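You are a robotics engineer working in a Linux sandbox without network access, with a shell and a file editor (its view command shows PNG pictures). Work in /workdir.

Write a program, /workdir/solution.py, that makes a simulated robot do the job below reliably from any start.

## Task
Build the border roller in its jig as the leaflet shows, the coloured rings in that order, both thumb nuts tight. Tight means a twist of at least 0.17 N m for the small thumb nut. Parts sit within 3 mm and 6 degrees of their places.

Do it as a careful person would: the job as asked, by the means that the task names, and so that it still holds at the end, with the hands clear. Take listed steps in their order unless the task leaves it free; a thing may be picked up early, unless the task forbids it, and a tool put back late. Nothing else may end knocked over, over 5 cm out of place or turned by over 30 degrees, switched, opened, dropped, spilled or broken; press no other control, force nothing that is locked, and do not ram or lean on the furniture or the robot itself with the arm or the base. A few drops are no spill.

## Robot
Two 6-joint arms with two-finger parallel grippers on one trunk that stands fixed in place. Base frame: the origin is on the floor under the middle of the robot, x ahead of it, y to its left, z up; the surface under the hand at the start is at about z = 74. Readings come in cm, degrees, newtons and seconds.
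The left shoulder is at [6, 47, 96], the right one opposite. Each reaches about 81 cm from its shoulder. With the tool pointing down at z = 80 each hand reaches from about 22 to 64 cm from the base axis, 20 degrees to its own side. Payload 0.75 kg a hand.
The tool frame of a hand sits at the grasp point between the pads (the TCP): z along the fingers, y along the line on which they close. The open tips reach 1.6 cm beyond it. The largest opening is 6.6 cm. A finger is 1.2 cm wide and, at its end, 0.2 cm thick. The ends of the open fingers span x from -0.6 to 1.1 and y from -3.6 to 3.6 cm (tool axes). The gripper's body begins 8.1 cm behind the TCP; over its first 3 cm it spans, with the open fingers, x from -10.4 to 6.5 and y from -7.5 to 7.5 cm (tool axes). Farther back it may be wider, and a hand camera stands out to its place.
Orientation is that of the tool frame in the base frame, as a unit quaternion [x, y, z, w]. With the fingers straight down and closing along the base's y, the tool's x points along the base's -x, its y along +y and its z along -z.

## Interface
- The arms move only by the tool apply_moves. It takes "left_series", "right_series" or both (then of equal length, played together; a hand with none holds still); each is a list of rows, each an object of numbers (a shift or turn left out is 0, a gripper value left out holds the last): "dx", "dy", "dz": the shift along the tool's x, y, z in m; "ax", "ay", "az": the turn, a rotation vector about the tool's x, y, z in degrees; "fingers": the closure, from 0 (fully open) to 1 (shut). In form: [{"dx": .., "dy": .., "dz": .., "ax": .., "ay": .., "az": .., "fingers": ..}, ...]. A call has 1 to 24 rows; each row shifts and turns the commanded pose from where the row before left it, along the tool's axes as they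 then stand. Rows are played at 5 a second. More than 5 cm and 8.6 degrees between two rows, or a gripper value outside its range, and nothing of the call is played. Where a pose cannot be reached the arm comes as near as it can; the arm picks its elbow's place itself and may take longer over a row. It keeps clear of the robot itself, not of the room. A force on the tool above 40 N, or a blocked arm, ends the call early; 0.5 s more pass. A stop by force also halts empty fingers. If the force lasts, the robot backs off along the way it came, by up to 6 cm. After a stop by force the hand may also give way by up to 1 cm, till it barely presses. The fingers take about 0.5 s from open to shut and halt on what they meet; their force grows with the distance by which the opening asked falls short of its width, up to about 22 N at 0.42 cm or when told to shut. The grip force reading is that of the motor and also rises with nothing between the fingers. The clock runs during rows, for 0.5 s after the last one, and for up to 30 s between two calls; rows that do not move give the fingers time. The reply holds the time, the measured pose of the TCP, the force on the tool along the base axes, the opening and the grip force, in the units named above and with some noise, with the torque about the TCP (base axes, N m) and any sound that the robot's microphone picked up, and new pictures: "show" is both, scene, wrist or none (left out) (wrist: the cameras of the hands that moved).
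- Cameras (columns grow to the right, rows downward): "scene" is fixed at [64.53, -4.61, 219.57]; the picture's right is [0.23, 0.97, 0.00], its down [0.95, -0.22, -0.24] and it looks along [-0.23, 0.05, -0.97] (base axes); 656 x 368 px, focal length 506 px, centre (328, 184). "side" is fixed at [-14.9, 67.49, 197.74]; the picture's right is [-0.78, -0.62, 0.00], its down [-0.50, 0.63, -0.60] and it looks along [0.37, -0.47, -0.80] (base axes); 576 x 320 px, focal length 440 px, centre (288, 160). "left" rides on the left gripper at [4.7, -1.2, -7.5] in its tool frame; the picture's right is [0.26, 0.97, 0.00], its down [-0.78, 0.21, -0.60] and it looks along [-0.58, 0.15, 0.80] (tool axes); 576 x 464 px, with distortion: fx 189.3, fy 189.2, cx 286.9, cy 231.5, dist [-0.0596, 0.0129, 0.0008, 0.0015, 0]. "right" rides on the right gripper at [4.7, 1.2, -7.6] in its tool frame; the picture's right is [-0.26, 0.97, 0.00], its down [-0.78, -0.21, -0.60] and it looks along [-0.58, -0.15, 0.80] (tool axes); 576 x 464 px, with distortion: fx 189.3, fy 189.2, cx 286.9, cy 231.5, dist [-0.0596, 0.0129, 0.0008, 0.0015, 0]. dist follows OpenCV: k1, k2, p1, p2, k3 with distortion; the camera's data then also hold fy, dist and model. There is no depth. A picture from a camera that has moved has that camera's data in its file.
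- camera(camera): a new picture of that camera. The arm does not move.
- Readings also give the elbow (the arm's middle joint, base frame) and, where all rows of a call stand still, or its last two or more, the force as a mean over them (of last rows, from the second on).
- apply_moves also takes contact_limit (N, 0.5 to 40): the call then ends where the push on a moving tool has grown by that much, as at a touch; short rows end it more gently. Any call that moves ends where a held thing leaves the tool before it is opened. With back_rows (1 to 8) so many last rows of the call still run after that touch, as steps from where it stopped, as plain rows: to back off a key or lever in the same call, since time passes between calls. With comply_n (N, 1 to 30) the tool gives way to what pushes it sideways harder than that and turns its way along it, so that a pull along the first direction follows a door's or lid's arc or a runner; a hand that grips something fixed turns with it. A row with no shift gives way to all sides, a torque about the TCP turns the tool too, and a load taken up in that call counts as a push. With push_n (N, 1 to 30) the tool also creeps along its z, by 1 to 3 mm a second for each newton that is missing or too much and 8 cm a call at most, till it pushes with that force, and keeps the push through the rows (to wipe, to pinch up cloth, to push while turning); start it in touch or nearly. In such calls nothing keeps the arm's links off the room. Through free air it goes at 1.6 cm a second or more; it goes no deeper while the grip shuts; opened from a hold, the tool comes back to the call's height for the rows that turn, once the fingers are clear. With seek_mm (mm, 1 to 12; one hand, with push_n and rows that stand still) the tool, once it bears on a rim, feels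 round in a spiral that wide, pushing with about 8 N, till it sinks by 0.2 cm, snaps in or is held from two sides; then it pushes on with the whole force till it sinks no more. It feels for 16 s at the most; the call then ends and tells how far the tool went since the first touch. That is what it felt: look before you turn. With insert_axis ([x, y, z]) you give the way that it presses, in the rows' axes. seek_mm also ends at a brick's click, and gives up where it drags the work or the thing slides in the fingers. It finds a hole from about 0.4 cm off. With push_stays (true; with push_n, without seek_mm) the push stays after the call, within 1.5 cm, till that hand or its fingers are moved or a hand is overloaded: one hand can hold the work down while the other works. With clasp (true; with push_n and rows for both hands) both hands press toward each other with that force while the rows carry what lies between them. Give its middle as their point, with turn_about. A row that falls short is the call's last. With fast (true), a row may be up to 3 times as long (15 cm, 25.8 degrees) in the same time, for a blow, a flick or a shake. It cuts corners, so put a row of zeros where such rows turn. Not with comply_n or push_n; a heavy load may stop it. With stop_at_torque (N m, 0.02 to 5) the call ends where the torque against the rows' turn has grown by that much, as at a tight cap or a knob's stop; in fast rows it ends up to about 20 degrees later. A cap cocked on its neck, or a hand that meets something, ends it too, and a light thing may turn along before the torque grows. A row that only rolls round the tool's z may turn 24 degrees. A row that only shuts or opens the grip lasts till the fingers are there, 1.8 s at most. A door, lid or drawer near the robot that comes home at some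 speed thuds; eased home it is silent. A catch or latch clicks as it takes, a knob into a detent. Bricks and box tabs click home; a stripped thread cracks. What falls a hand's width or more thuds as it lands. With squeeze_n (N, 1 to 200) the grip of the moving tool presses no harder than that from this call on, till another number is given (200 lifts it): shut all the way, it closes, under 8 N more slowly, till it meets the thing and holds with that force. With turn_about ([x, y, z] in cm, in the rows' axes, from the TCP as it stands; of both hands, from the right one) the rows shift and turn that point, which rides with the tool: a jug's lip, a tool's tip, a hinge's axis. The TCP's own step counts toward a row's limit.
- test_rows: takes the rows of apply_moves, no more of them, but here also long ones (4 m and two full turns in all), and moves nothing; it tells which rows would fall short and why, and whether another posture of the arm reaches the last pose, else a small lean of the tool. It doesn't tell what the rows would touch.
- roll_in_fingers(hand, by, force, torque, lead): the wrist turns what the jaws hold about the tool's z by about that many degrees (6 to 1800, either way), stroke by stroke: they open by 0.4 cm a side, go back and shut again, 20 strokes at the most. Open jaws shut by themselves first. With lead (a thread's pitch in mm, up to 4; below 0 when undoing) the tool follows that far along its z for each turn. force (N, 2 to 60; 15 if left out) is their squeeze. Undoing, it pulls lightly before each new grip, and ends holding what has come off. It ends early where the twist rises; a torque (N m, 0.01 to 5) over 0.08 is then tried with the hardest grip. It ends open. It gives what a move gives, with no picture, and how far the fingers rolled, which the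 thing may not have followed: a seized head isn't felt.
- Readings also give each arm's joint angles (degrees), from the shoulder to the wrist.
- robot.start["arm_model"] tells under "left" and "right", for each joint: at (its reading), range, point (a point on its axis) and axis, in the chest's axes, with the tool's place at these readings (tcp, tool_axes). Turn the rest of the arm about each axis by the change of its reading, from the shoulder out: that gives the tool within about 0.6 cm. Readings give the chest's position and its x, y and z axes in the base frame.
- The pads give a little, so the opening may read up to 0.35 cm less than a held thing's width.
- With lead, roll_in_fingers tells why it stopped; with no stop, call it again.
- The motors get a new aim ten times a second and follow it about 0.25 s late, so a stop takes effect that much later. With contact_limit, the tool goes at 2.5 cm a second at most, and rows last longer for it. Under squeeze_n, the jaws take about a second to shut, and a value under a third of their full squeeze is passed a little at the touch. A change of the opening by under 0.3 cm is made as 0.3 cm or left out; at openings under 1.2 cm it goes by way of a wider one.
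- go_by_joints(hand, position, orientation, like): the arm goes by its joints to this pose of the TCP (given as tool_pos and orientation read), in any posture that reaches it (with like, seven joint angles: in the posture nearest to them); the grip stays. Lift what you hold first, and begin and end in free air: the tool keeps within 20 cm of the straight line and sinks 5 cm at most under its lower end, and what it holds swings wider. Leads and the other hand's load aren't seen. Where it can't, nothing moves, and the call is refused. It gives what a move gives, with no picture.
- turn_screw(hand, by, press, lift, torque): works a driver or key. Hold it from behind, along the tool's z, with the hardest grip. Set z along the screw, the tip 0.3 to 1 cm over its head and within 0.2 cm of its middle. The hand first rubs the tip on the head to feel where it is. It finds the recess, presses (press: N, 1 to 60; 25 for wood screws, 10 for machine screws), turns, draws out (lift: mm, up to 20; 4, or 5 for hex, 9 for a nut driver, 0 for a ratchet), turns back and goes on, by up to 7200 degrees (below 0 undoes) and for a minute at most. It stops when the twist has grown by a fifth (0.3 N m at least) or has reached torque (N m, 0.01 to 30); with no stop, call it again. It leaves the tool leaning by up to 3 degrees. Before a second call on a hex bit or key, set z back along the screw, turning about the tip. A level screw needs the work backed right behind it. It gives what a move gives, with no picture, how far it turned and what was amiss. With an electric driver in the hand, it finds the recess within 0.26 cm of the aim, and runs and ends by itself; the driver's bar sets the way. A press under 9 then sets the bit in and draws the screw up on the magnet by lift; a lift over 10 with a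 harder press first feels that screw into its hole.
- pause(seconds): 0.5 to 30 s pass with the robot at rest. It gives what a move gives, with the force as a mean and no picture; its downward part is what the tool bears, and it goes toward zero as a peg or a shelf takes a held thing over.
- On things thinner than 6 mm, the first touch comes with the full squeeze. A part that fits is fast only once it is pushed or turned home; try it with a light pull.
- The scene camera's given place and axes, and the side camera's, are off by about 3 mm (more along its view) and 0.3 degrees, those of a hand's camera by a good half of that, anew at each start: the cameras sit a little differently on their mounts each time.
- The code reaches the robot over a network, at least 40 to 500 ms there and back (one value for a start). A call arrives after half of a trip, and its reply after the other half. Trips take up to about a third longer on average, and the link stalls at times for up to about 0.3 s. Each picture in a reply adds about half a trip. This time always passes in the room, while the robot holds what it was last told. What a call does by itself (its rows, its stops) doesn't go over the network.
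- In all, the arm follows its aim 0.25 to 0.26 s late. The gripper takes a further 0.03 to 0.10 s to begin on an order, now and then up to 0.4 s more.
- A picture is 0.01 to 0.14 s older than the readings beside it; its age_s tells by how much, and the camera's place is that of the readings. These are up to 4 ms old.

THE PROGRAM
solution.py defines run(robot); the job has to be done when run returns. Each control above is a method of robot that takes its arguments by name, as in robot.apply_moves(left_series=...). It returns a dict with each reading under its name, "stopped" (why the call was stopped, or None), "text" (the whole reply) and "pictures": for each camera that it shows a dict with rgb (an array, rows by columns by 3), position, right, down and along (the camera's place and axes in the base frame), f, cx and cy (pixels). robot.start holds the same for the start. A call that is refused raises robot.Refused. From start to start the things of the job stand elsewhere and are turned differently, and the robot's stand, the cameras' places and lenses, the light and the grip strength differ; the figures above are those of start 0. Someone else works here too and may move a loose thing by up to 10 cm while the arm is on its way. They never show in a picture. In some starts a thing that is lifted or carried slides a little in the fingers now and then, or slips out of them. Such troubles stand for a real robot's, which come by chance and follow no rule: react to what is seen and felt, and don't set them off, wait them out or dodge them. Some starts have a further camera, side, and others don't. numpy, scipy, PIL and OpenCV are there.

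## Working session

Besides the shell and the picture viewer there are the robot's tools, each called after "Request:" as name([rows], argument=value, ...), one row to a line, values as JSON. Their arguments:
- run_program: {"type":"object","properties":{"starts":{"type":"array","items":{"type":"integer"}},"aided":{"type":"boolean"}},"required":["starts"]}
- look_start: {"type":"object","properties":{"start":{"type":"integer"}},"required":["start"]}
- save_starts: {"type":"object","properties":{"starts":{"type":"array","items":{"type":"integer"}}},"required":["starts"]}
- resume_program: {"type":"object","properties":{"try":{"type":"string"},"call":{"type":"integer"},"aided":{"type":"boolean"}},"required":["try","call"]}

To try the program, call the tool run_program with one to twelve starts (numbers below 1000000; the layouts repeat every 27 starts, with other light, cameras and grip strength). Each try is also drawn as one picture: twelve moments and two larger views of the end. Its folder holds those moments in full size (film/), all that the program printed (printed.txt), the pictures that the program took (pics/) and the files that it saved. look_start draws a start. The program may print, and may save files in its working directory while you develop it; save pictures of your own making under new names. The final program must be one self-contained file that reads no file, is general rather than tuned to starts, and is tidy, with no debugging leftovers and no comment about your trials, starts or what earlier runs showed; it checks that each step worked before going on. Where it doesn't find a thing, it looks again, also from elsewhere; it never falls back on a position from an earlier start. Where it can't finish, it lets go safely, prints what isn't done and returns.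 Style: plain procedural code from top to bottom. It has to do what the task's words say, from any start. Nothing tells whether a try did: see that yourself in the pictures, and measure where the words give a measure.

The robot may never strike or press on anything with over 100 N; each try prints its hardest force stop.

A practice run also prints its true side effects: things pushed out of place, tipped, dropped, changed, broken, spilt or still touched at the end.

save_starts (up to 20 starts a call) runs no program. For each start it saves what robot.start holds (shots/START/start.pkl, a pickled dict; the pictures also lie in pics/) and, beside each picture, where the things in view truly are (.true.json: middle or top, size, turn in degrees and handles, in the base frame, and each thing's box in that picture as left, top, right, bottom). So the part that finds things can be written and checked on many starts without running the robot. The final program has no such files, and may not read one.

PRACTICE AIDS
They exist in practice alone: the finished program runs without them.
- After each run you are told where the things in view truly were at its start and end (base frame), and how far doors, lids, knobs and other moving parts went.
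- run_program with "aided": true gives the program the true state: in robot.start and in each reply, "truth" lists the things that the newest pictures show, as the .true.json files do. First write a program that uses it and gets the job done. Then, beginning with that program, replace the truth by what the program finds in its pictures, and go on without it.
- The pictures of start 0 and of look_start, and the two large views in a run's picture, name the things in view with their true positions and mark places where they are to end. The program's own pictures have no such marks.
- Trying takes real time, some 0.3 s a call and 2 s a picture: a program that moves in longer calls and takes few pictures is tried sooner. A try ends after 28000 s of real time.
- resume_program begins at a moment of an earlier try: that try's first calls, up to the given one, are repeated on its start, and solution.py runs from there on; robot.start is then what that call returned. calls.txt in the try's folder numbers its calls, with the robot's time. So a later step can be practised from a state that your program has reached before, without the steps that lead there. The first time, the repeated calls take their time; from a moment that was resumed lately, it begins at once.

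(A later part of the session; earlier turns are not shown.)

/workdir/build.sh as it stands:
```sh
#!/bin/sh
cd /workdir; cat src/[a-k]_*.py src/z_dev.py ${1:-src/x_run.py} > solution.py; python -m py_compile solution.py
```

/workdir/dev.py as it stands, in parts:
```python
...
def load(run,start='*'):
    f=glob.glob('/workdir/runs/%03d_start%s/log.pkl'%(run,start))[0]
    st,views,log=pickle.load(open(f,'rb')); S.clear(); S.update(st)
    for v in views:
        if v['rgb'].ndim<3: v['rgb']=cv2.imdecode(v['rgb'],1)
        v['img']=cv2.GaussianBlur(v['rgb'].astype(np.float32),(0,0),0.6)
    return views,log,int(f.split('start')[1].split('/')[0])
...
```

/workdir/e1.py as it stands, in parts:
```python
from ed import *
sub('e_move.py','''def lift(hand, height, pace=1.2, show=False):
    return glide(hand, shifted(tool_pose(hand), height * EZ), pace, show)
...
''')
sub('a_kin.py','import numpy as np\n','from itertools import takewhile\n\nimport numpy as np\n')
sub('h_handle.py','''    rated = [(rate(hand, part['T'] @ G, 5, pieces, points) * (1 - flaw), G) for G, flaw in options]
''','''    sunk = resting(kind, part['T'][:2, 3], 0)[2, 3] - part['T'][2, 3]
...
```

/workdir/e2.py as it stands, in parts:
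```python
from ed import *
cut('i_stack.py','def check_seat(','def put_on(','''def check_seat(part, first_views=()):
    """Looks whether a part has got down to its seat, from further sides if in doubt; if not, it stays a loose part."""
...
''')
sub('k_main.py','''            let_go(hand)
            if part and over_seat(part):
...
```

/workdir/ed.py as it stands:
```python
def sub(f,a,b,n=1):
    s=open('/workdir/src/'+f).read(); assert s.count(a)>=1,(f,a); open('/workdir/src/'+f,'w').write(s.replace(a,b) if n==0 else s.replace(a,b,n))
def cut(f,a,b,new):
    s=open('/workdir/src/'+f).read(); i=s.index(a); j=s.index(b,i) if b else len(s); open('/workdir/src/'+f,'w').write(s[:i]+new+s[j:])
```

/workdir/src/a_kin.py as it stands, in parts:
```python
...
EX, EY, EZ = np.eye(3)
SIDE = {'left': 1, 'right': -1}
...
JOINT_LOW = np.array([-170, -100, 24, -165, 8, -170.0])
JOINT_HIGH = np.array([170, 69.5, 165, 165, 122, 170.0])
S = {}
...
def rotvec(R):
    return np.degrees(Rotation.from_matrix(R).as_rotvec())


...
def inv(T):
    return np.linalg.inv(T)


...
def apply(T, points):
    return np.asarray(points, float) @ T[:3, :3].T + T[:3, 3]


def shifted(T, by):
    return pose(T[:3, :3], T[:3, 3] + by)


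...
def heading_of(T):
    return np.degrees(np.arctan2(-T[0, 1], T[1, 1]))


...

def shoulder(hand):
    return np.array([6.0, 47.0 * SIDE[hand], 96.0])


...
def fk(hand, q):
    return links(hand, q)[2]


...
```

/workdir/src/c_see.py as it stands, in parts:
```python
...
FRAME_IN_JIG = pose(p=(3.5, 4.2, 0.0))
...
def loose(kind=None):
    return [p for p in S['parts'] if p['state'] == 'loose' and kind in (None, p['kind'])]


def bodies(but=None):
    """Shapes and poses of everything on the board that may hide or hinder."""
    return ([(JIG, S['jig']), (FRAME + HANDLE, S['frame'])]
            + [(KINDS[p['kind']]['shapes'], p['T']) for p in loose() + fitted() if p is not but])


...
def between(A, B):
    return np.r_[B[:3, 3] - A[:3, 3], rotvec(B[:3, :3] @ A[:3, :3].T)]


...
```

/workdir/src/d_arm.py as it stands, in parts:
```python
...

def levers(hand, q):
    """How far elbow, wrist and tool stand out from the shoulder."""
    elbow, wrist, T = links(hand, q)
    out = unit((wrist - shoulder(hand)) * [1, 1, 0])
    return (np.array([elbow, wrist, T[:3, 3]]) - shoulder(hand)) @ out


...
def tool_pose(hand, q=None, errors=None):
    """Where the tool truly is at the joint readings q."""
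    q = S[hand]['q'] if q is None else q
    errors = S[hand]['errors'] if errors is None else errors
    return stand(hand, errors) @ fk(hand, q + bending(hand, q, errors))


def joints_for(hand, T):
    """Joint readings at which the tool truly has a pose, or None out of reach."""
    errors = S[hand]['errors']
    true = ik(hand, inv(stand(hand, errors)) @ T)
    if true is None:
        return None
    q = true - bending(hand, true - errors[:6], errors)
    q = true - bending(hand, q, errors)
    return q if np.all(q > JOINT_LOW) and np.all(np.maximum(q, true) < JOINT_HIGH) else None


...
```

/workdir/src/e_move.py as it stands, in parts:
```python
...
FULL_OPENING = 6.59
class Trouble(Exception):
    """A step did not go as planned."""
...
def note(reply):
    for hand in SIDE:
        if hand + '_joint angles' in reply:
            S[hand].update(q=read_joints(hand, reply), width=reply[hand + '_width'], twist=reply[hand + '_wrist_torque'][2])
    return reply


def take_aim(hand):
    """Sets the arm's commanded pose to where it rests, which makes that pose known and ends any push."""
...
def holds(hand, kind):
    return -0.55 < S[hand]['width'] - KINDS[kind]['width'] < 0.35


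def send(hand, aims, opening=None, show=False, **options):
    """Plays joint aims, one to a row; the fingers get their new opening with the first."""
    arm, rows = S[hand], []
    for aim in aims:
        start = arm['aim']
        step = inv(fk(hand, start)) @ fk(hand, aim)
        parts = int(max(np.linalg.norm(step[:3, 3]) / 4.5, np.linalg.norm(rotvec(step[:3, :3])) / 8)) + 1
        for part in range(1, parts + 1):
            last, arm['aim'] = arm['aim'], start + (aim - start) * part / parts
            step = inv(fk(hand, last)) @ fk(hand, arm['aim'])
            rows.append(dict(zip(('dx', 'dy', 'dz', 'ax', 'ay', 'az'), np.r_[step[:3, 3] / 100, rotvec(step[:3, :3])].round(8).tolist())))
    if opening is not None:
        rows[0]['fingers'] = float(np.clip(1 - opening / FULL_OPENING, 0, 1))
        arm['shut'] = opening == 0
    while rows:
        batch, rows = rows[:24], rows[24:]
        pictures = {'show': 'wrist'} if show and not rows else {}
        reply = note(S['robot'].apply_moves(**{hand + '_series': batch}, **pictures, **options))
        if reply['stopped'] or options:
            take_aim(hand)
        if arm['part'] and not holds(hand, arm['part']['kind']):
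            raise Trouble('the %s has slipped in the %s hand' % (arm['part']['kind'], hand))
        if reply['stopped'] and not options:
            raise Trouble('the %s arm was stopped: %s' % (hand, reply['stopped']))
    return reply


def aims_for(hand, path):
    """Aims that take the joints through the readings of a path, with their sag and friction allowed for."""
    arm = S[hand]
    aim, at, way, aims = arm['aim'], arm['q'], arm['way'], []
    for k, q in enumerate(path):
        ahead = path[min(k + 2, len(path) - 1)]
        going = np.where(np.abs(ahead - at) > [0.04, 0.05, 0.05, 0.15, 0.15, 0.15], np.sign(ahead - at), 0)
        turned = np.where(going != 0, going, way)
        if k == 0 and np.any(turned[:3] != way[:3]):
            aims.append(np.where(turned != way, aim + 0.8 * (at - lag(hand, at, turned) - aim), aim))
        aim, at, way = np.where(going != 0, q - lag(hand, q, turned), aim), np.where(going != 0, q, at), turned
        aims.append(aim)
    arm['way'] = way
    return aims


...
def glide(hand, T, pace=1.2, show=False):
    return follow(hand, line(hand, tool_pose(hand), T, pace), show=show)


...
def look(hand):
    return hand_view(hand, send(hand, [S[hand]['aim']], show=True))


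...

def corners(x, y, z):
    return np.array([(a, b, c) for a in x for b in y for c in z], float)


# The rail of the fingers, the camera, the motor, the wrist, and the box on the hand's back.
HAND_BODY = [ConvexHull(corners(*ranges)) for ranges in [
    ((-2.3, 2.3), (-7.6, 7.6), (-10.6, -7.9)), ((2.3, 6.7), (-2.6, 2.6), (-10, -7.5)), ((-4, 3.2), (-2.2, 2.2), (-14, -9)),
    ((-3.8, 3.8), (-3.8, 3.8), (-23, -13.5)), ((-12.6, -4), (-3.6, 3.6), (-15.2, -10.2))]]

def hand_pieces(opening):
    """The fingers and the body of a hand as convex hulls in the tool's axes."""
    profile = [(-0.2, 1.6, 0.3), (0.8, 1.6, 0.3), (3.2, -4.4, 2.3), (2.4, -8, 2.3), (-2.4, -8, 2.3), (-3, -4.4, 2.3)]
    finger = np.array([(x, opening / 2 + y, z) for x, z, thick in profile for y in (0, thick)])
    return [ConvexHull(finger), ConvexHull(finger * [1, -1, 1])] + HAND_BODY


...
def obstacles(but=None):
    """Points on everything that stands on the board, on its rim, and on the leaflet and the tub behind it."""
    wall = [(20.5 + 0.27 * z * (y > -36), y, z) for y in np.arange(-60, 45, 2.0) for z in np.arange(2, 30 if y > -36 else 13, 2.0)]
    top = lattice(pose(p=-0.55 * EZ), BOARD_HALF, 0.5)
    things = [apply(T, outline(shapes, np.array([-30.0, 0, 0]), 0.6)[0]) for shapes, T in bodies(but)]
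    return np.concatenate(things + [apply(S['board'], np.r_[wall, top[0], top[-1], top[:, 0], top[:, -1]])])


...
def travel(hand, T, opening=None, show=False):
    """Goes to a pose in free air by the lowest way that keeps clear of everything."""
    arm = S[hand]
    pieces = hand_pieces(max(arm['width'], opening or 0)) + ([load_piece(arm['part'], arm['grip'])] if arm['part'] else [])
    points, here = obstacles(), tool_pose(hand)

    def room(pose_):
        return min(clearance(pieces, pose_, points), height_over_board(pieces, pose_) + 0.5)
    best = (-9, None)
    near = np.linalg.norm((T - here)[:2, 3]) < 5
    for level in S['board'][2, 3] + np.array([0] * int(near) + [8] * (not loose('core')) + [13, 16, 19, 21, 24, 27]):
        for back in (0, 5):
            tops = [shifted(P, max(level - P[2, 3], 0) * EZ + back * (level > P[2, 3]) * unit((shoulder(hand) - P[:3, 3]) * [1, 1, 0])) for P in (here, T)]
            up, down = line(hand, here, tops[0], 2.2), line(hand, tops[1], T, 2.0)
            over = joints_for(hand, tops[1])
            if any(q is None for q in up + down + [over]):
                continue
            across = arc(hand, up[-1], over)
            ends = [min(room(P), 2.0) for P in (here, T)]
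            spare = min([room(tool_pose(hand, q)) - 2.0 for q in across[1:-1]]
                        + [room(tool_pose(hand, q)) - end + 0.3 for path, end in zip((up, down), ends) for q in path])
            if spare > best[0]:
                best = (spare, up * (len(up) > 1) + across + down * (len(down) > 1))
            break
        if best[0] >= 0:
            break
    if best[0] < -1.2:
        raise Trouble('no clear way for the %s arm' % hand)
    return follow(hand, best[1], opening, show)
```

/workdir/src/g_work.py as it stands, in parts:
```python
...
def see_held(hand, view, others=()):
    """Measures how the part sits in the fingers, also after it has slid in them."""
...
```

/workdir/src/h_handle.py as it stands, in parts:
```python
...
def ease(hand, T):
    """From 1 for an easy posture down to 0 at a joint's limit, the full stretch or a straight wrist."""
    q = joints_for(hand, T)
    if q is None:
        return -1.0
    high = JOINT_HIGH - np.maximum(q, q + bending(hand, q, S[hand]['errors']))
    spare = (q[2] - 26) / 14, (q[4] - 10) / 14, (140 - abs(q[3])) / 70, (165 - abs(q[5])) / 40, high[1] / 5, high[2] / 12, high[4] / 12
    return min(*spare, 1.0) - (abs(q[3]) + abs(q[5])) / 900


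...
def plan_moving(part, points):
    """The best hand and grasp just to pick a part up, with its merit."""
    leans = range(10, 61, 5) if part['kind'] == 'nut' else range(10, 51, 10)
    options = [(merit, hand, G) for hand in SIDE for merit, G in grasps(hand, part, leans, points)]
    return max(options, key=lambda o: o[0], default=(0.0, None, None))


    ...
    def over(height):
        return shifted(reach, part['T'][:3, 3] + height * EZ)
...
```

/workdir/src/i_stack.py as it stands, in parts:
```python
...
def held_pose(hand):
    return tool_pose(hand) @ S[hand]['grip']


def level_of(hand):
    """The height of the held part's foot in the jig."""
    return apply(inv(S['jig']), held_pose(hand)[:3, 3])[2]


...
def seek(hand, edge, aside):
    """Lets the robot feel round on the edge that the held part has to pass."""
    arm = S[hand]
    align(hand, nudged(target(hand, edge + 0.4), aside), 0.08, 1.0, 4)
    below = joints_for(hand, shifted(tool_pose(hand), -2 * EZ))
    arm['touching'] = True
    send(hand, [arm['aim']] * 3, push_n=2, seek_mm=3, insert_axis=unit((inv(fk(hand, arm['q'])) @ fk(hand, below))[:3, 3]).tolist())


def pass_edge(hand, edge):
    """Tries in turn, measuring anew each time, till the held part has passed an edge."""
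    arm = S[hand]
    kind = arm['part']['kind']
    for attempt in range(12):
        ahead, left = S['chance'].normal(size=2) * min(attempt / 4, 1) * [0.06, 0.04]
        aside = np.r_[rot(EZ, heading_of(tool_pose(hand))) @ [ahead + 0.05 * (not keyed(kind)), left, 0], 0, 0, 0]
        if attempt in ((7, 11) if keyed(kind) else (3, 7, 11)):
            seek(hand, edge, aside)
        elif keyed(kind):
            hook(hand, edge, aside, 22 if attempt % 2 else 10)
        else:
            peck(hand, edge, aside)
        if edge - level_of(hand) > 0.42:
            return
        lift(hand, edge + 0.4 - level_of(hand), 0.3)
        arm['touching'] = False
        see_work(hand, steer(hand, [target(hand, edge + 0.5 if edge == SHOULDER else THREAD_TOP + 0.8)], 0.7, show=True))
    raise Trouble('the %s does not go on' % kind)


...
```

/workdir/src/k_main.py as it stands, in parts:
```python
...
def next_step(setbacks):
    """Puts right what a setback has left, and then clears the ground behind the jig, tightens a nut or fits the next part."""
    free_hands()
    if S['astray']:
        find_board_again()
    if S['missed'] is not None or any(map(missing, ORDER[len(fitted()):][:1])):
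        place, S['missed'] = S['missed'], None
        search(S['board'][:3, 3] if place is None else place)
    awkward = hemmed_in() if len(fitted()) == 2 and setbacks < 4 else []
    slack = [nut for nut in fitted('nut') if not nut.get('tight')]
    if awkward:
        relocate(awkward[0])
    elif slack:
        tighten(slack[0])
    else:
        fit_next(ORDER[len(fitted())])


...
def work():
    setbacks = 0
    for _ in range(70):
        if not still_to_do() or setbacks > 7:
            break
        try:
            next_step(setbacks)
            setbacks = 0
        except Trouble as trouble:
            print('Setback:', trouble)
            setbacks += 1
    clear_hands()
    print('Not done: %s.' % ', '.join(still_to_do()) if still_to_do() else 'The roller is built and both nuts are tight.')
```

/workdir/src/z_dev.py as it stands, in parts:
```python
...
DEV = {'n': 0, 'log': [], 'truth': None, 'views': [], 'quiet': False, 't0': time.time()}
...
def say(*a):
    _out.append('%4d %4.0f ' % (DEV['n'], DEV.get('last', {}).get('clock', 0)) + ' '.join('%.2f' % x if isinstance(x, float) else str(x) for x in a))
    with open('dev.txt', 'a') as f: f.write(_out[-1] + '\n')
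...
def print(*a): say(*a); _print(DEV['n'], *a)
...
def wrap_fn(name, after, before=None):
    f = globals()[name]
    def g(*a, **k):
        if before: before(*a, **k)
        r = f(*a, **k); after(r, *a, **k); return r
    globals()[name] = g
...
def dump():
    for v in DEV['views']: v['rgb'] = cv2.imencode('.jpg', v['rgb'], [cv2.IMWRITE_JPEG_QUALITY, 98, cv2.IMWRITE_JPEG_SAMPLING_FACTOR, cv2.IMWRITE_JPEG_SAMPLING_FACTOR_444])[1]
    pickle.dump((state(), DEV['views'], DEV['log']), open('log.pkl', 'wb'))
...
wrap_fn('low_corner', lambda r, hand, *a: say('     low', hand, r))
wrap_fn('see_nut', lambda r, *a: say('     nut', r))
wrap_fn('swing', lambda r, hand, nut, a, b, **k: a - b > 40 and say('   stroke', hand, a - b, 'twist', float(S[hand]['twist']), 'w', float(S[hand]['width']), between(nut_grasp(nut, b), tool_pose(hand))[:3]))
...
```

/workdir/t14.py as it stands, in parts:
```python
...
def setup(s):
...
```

View /workdir/v/a.png

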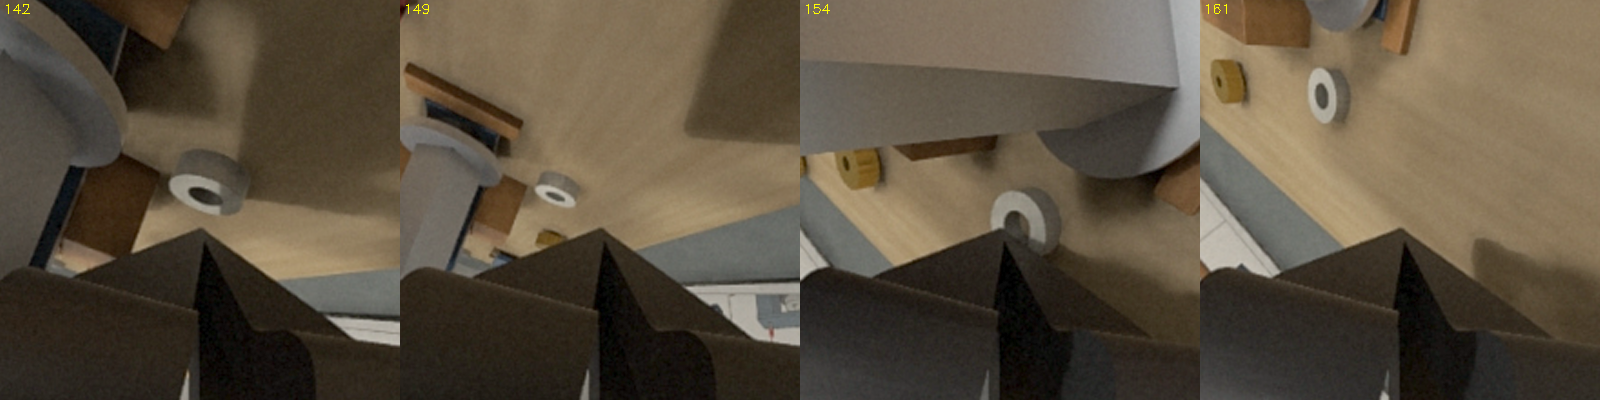

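```bash
cd /workdir; cat > e3.py <<'EOF'
from ed import *
sub('d_arm.py','''    return q if np.all(q > JOINT_LOW) and np.all(np.maximum(q, true) < JOINT_HIGH) else None
''','''    return q if np.all(q > JOINT_LOW) and np.all(np.maximum(q, true) < JOINT_HIGH) and clear_of_trunk(hand, q) else None
''')
sub('d_arm.py','''def joints_for(hand, T):''','''def clear_of_trunk(hand, q):
    """Whether a hand keeps the distance from the trunk's upper front edge that the robot insists on."""
    beyond = apply(fk(hand, q), HAND_CORNERS)[:, [0, 2]] - TRUNK_EDGE
    return np.linalg.norm(np.maximum(beyond, 0), axis=1).min() > 8.0


def joints_for(hand, T):''')
s=open('src/e_move.py').read()
i=s.index('def corners('); j=s.index('def hand_pieces')
blk=s[i:j]; open('src/e_move.py','w').write(s[:i]+s[j:])
sub('a_kin.py','''def shoulder(hand):''','''def corners(x, y, z):
    return np.array([(a, b, c) for a in x for b in y for c in z], float)


def shoulder(hand):''')
hb=blk[blk.index('# The rail'):].rstrip()
sub('d_arm.py','''

def levers(hand, q):''',hb+'''
HAND_CORNERS = np.concatenate([piece.points for piece in HAND_BODY])
TRUNK_EDGE = np.array([10.0, 81.3])


def levers(hand, q):''')
cut('e_move.py','def send(','def aims_for','''def rows_between(hand, start, end):
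    """Rows that take the commanded pose from one joint aim to another, each short enough to be played."""
    step = inv(fk(hand, start)) @ fk(hand, end)
    shift, turn = step[:3, 3], rotvec(step[:3, :3])
    if np.linalg.norm(shift) > 4.8 or np.linalg.norm(turn) > 8.3 or np.abs(end - start).max() > 25:
        return rows_between(hand, start, (start + end) / 2) + rows_between(hand, (start + end) / 2, end)
    return [dict(zip(('dx', 'dy', 'dz', 'ax', 'ay', 'az'), np.r_[shift / 100, turn].round(8).tolist()))]


def send(hand, aims, opening=None, show=False, **options):
    """Plays joint aims, one to a row; the fingers get their new opening with the first."""
    arm = S[hand]
    rows = [row for start, end in zip([arm['aim']] + aims, aims) for row in rows_between(hand, start, end)]
    arm['aim'] = aims[-1]
    if opening is not None:
        rows[0]['fingers'] = float(np.clip(1 - opening / FULL_OPENING, 0, 1))
        arm['shut'] = opening == 0
    while rows:
        batch, rows = rows[:24], rows[24:]
        pictures = {'show': 'wrist'} if show and not rows else {}
        try:
            reply = note(S['robot'].apply_moves(**{hand + '_series': batch}, **pictures, **options))
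            fault = 'it fell short' if 'out of reach' in reply['text'] else not options and reply['stopped']
        except S['robot'].Refused as refusal:
            fault = refusal
        if fault or options:
            take_aim(hand)
        if arm['part'] and not holds(hand, arm['part']['kind']):
            raise Trouble('the %s has slipped in the %s hand' % (arm['part']['kind'], hand))
        if fault:
            raise Trouble('the %s arm did not get there: %s' % (hand, fault))
    return reply


''')
sub('h_handle.py','''    arm['touching'] = True
    glide(hand, over(0), 0.3)
    part['T'] = shifted(part['T'], way)
    glide(hand, over(0), 0.6)
''','''    start, deeper, arm['touching'] = over(0), 0.1, True
    part['T'] = shifted(part['T'], way)
    for share in np.r_[0, 0, np.linspace(0, 1, int(np.linalg.norm(way)) + 1)[1:] ** 1.5]:
        glide(hand, shifted(start, share * way - deeper * EZ), 0.5)
        deeper = np.clip(deeper + 0.7 * (tool_pose(hand) - start)[2, 3], -0.1, 0.45)
''')
sub('i_stack.py','''def pass_edge(hand, edge):''','''def is_past(hand, edge):
    """Whether the held part is past an edge and upright, first by the readings and then by a picture."""
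    if edge - level_of(hand) < 0.42:
        return False
    see_held(hand, look(hand), bodies())
    return edge - level_of(hand) > 0.25 and held_pose(hand)[2, 2] > np.cos(np.radians(8))


def pass_edge(hand, edge):''')
sub('i_stack.py','''        if edge - level_of(hand) > 0.42:
            return
''','''        if is_past(hand, edge):
            return
''')
sub('k_main.py','setbacks < 4','setbacks < 6')
sub('k_main.py','setbacks > 7','setbacks > 9')
sub('k_main.py','range(70)','range(80)')
sub('z_dev.py',"wrap_fn('see_nut'","wrap_fn('is_past', lambda r, hand, edge: DEV['p0'] and say('     past', r, edge - level_of(hand), 'tilt', np.degrees(np.arccos(min(held_pose(hand)[2, 2], 1)))), lambda hand, edge: DEV.update(p0=edge - level_of(hand) > 0.42))\nwrap_fn('see_nut'")
EOF
python e3.py; ./build.sh; sed -n 1,16p src/d_arm.py; cat > t45.py <<'EOF'
from dev import *
E=[]
for f in sorted(glob.glob('runs/03[01]_start*/dev.txt')):
    d=f[:-7]; cps=sorted(glob.glob(d+'cp_*.pkl'),key=lambda c:int(c.split('cp_')[1][:-4])); st=pickle.load(open(cps[0],'rb')); en=pickle.load(open(cps[-1],'rb'))
    E.append({h:st[h]['errors'] for h in SIDE})
    fin=pickle.load(open(d+'log.pkl','rb'))[0]
    print(d,'frame in jig',between(fin['jig']@FRAME_IN_JIG,fin['frame']),'jig yaw %.1f'%between(st['jig'],fin['jig'])[5])
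pickle.dump(E,open('errs.pkl','wb'))
EOF
python t45.py
```

```text
# ---------------------------------------------------------------- the arms' errors

# Joint offsets (6), bending of shoulder, elbow and wrist (3), shift and turn of the arm's stand (6) and of its camera (6).
ERROR_SPREAD = np.array([2.5] * 6 + [0.3] * 3 + [1.0, 1.0, 0.6, 0.4, 0.4, 0.6] + [0.15] * 3 + [0.25] * 3)
FINGER = np.array([(x, y, z) for x, z, thick in [(-0.3, 1.75, 0.4), (1.0, 1.75, 0.4), (3.2, -5.2, 2.5), (3.2, -8, 2.5), (-1.3, -8, 2.5), (-1.3, -5.8, 2.5)]
                   for y in (-0.1, thick)])
# The rail of the fingers, the camera, the motor, the wrist, and the box on the hand's back.
HAND_BODY = [ConvexHull(corners(*ranges)) for ranges in [
    ((-2.3, 2.3), (-7.6, 7.6), (-10.6, -7.9)), ((2.3, 6.7), (-2.6, 2.6), (-10, -7.5)), ((-4, 3.2), (-2.2, 2.2), (-14, -9)),
    ((-3.8, 3.8), (-3.8, 3.8), (-23, -13.5)), ((-12.6, -4), (-3.6, 3.6), (-15.2, -10.2))]]
HAND_CORNERS = np.concatenate([piece.points for piece in HAND_BODY])
TRUNK_EDGE = np.array([10.0, 81.3])


def levers(hand, q):
runs/030_start1/ frame in jig [ 0.08  0.09  0.02  0.22  0.36 -0.85] jig yaw -0.0
runs/030_start10/ frame in jig [ 0.06  0.08  0.    0.02  0.23 -0.79] jig yaw -0.1
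runs/030_start13/ frame in jig [-0.08  0.11  0.01  0.08 -0.04  0.63] jig yaw 0.0
runs/030_start15/ frame in jig [ 0.15  0.   -0.   -0.03  0.43 -1.97] jig yaw -0.4
runs/030_start20/ frame in jig [ 0.13  0.04  0.02  0.19  0.42 -1.53] jig yaw -0.2
runs/030_start22/ frame in jig [ 0.22 -0.01 -0.01 -0.1   0.12 -2.38] jig yaw -0.7
runs/030_start3/ frame in jig [-0.13  0.11  0.12  1.22  0.08  1.71] jig yaw -0.0
runs/030_start9/ frame in jig [ 0.13 -0.01  0.01  0.05  0.18 -1.35] jig yaw -0.3
runs/031_start0/ frame in jig [-0.07 -0.01 -0.01 -0.16 -0.09  0.75] jig yaw 0.0
runs/031_start11/ frame in jig [ 0.15 -0.04  0.    0.01  0.39 -1.83] jig yaw -0.5
runs/031_start12/ frame in jig [ 0.21  0.04  0.02  0.14  0.28 -2.09] jig yaw -0.3
runs/031_start13/ frame in jig [ 0.11  0.06  0.02  0.15  0.21 -1.3 ] jig yaw -0.3
runs/031_start14/ frame in jig [ 0.1   0.07  0.02  0.16  0.19 -1.21] jig yaw -0.2
runs/031_start2/ frame in jig [ 0.15  0.08  0.02  0.2   0.17 -1.72] jig yaw -0.3
runs/031_start20/ frame in jig [ 0.15  0.03  0.02  0.18  0.27 -1.46] jig yaw -0.0
runs/031_start3/ frame in jig [ 0.34 -0.06 -0.01 -0.03  0.01 -3.27] jig yaw -0.3
runs/031_start4/ frame in jig [ 0.16 -0.   -0.01 -0.11  0.26 -1.79] jig yaw -0.2
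runs/031_start5/ frame in jig [-0.02  0.01  0.18  1.39  0.16 -0.11] jig yaw 0.0
runs/031_start7/ frame in jig [ 0.16  0.04  0.01  0.1   0.26 -1.69] jig yaw -0.3
runs/031_start8/ frame in jig [ 0.16  0.01  0.01  0.09  0.19 -1.5 ] jig yaw 0.1
```

```bash
cd /workdir; cat > t46.py <<'EOF'
exec(open('t14.py').read().split("if __name__")[0])
E=pickle.load(open('errs.pkl','rb')); rng=np.random.default_rng(1)
for s in map(int,sys.argv[1:]):
    setup(s)
    for p in loose():
        if p['T'][0,3]<31.5:
            o=[]
            for e in rng.choice(len(E),4,replace=False):
                for h in SIDE: S[h]['errors']=E[e][h]
                m,h,G=plan_moving(p,obstacles(p))
                o.append('%.2f %s'%(m,'-' if h is None else '%s hd%.0f ln%.0f'%(h[0],heading_of(p['T']@G),np.degrees(np.arccos(-G[2,2])))))
            print(s,p['kind'],p['T'][:3,3],o,flush=True)
EOF
export OMP_NUM_THREADS=1 OPENBLAS_NUM_THREADS=1; (timeout 500 python t46.py $(seq 0 2 26) > /tmp/a.txt 2>&1 &) ; timeout 500 python t46.py $(seq 1 2 25) > /tmp/b.txt 2>&1; sleep 20; cat /tmp/a.txt /tmp/b.txt | sort -n
```

```text
0 bush [25.6  6.1 74.9] ['0.99 r hd68 ln10', '0.97 r hd92 ln10', '1.00 l hd-64 ln10', '0.95 r hd98 ln10']
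0 bush [30.4 -6.  74.9] ['1.00 l hd-68 ln10', '1.00 r hd64 ln10', '0.99 l hd-68 ln10', '1.00 l hd-62 ln20']
1 yellow ring [29.7  20.   74.81] ['0.84 l hd-153 ln20', '0.86 l hd-153 ln20', '0.85 l hd-159 ln20', '0.71 l hd-176 ln20']
2 bush [27.6 -3.5 74.9] ['0.99 l hd-68 ln20', '1.00 l hd-68 ln20', '0.99 r hd58 ln10', '0.99 l hd-62 ln10']
2 green ring [ 28.3 -23.   74.9] ['0.91 r hd92 ln10', '0.90 r hd98 ln10', '0.94 r hd80 ln10', '0.90 r hd92 ln10']
2 nut [29.6  2.5 74.9] ['1.00 l hd-61 ln15', '1.00 r hd63 ln15', '1.00 l hd-61 ln10', '0.99 l hd-65 ln10']
2 yellow ring [28.5 24.9 74.9] ['0.91 l hd-1 ln10', '0.90 l hd-103 ln10', '0.89 l hd-97 ln10', '0.94 l hd-19 ln10']
5 bush [28.1 -4.  74. ] ['0.92 l hd-9 ln10', '0.91 r hd9 ln10', '0.92 r hd9 ln10', '0.92 l hd-9 ln10']
6 yellow ring [30.7 21.4 74.9] ['0.94 l hd-17 ln10', '1.00 l hd-47 ln10', '0.94 l hd-77 ln10', '0.94 l hd-77 ln10']
7 bush [28.3 -2.1 74. ] ['0.91 r hd8 ln10', '0.91 l hd-4 ln10', '0.92 r hd8 ln10', '0.92 r hd8 ln10']
8 bush [28.8 -5.6 74. ] ['0.86 l hd180 ln10', '0.86 l hd180 ln10', '0.84 r hd180 ln10', '0.85 l hd180 ln10']
9 bush [28.  -7.9 74. ] ['0.92 l hd-14 ln10', '0.93 r hd16 ln10', '0.93 r hd16 ln10', '0.92 r hd16 ln10']
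9 yellow ring [29.7  22.9  74.81] ['0.84 l hd-146 ln20', '0.84 l hd-152 ln20', '0.74 l hd-152 ln20', '0.85 l hd-164 ln20']
10 bush [30.8  7.  74.9] ['0.99 l hd-55 ln10', '1.00 r hd65 ln20', '1.00 r hd71 ln10', '1.00 l hd-55 ln10']
10 yellow ring [30.1 27.4 74.9] ['0.90 l hd-91 ln10', '0.89 l hd17 ln10', '0.89 l hd17 ln10', '0.89 l hd11 ln10']
11 bush [28.2  6.9 74. ] ['0.91 r hd5 ln10', '0.92 r hd5 ln10', '0.91 r hd5 ln10', '0.92 r hd5 ln10']
12 bush [28.1 28.6 74. ] ['0.59 l hd18 ln10', '0.78 l hd18 ln20', '0.66 l hd18 ln10', '0.61 l hd18 ln10']
13 bush [ 28.  -11.7  74. ] ['0.92 r hd18 ln10', '0.92 r hd18 ln10', '0.93 r hd18 ln10', '0.93 r hd18 ln10']
14 bush [29.3 12.4 74.9] ['1.00 l hd-56 ln10', '0.99 l hd-56 ln10', '1.00 r hd70 ln20', '1.00 r hd70 ln20']
15 bush [27.8  0.7 74.9] ['1.00 l hd-67 ln10', '1.00 l hd-67 ln10', '1.00 l hd-67 ln10', '1.00 r hd65 ln20']
15 yellow ring [28.6 18.  74.9] ['1.00 l hd-51 ln10', '1.00 l hd-51 ln10', '0.97 l hd-39 ln10', '0.95 l hd-27 ln10']
17 bush [28.5  1.1 74. ] ['0.90 r hd-2 ln10', '0.91 l hd-2 ln10', '0.91 l hd-2 ln10', '0.90 l hd-2 ln10']
17 yellow ring [30.4 21.6 74.9] ['0.92 l hd-5 ln10', '0.94 l hd-71 ln10', '0.93 l hd-11 ln10', '0.92 l hd-89 ln10']
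19 bush [28.2 14.4 74. ] ['0.91 l hd-9 ln10', '0.91 l hd-9 ln10', '0.91 l hd-9 ln10', '0.91 l hd-9 ln10']
21 bush [30.1  4.6 74.9] ['1.00 r hd63 ln10', '1.00 r hd69 ln10', '0.99 l hd-57 ln10', '1.00 r hd63 ln20']
21 yellow ring [30.3 21.4 74.9] ['0.96 l hd-61 ln10', '0.94 l hd-79 ln10', '0.92 l hd-85 ln10', '0.94 l hd-19 ln10']
25 bush [30.3  6.7 74.9] ['1.00 r hd67 ln10', '0.99 r hd67 ln10', '1.00 r hd67 ln10', '1.00 r hd61 ln10']
25 yellow ring [31.  22.1 74.9] ['0.99 l hd-46 ln10', '0.93 l hd-10 ln10', '0.93 l hd-76 ln10', '0.92 l hd-82 ln10']
```

```bash
cd /workdir; cat > e4.py <<'EOF'
from ed import *
sub('d_arm.py','''def clear_of_trunk(hand, q):
    """Whether a hand keeps the distance from the trunk's upper front edge that the robot insists on."""''','''def trunk_room(hand, q):
    """How much farther a hand keeps from the trunk's upper front edge than the robot insists on."""''')
sub('d_arm.py','.min() > 8.0','.min() - 8.0')
sub('d_arm.py','and clear_of_trunk(hand, q) else','and trunk_room(hand, q) > 0 else')
sub('h_handle.py','return min(*spare, 1.0) -','return min(*spare, trunk_room(hand, q) / 1.2, 1.0) -')
sub('h_handle.py',"at a joint's limit, the full stretch or a straight wrist.","at a joint's limit, the full stretch, a straight wrist or the trunk.")
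sub('e_move.py','''spare = min([room(tool_pose(hand, q)) - 2.0 for q in across[1:-1]]''','''spare = min([min(room(tool_pose(hand, q)) - 2.0, trunk_room(hand, q)) for q in across[1:-1]]''')
EOF
python e4.py; ./build.sh
```

```text
(no output)
```

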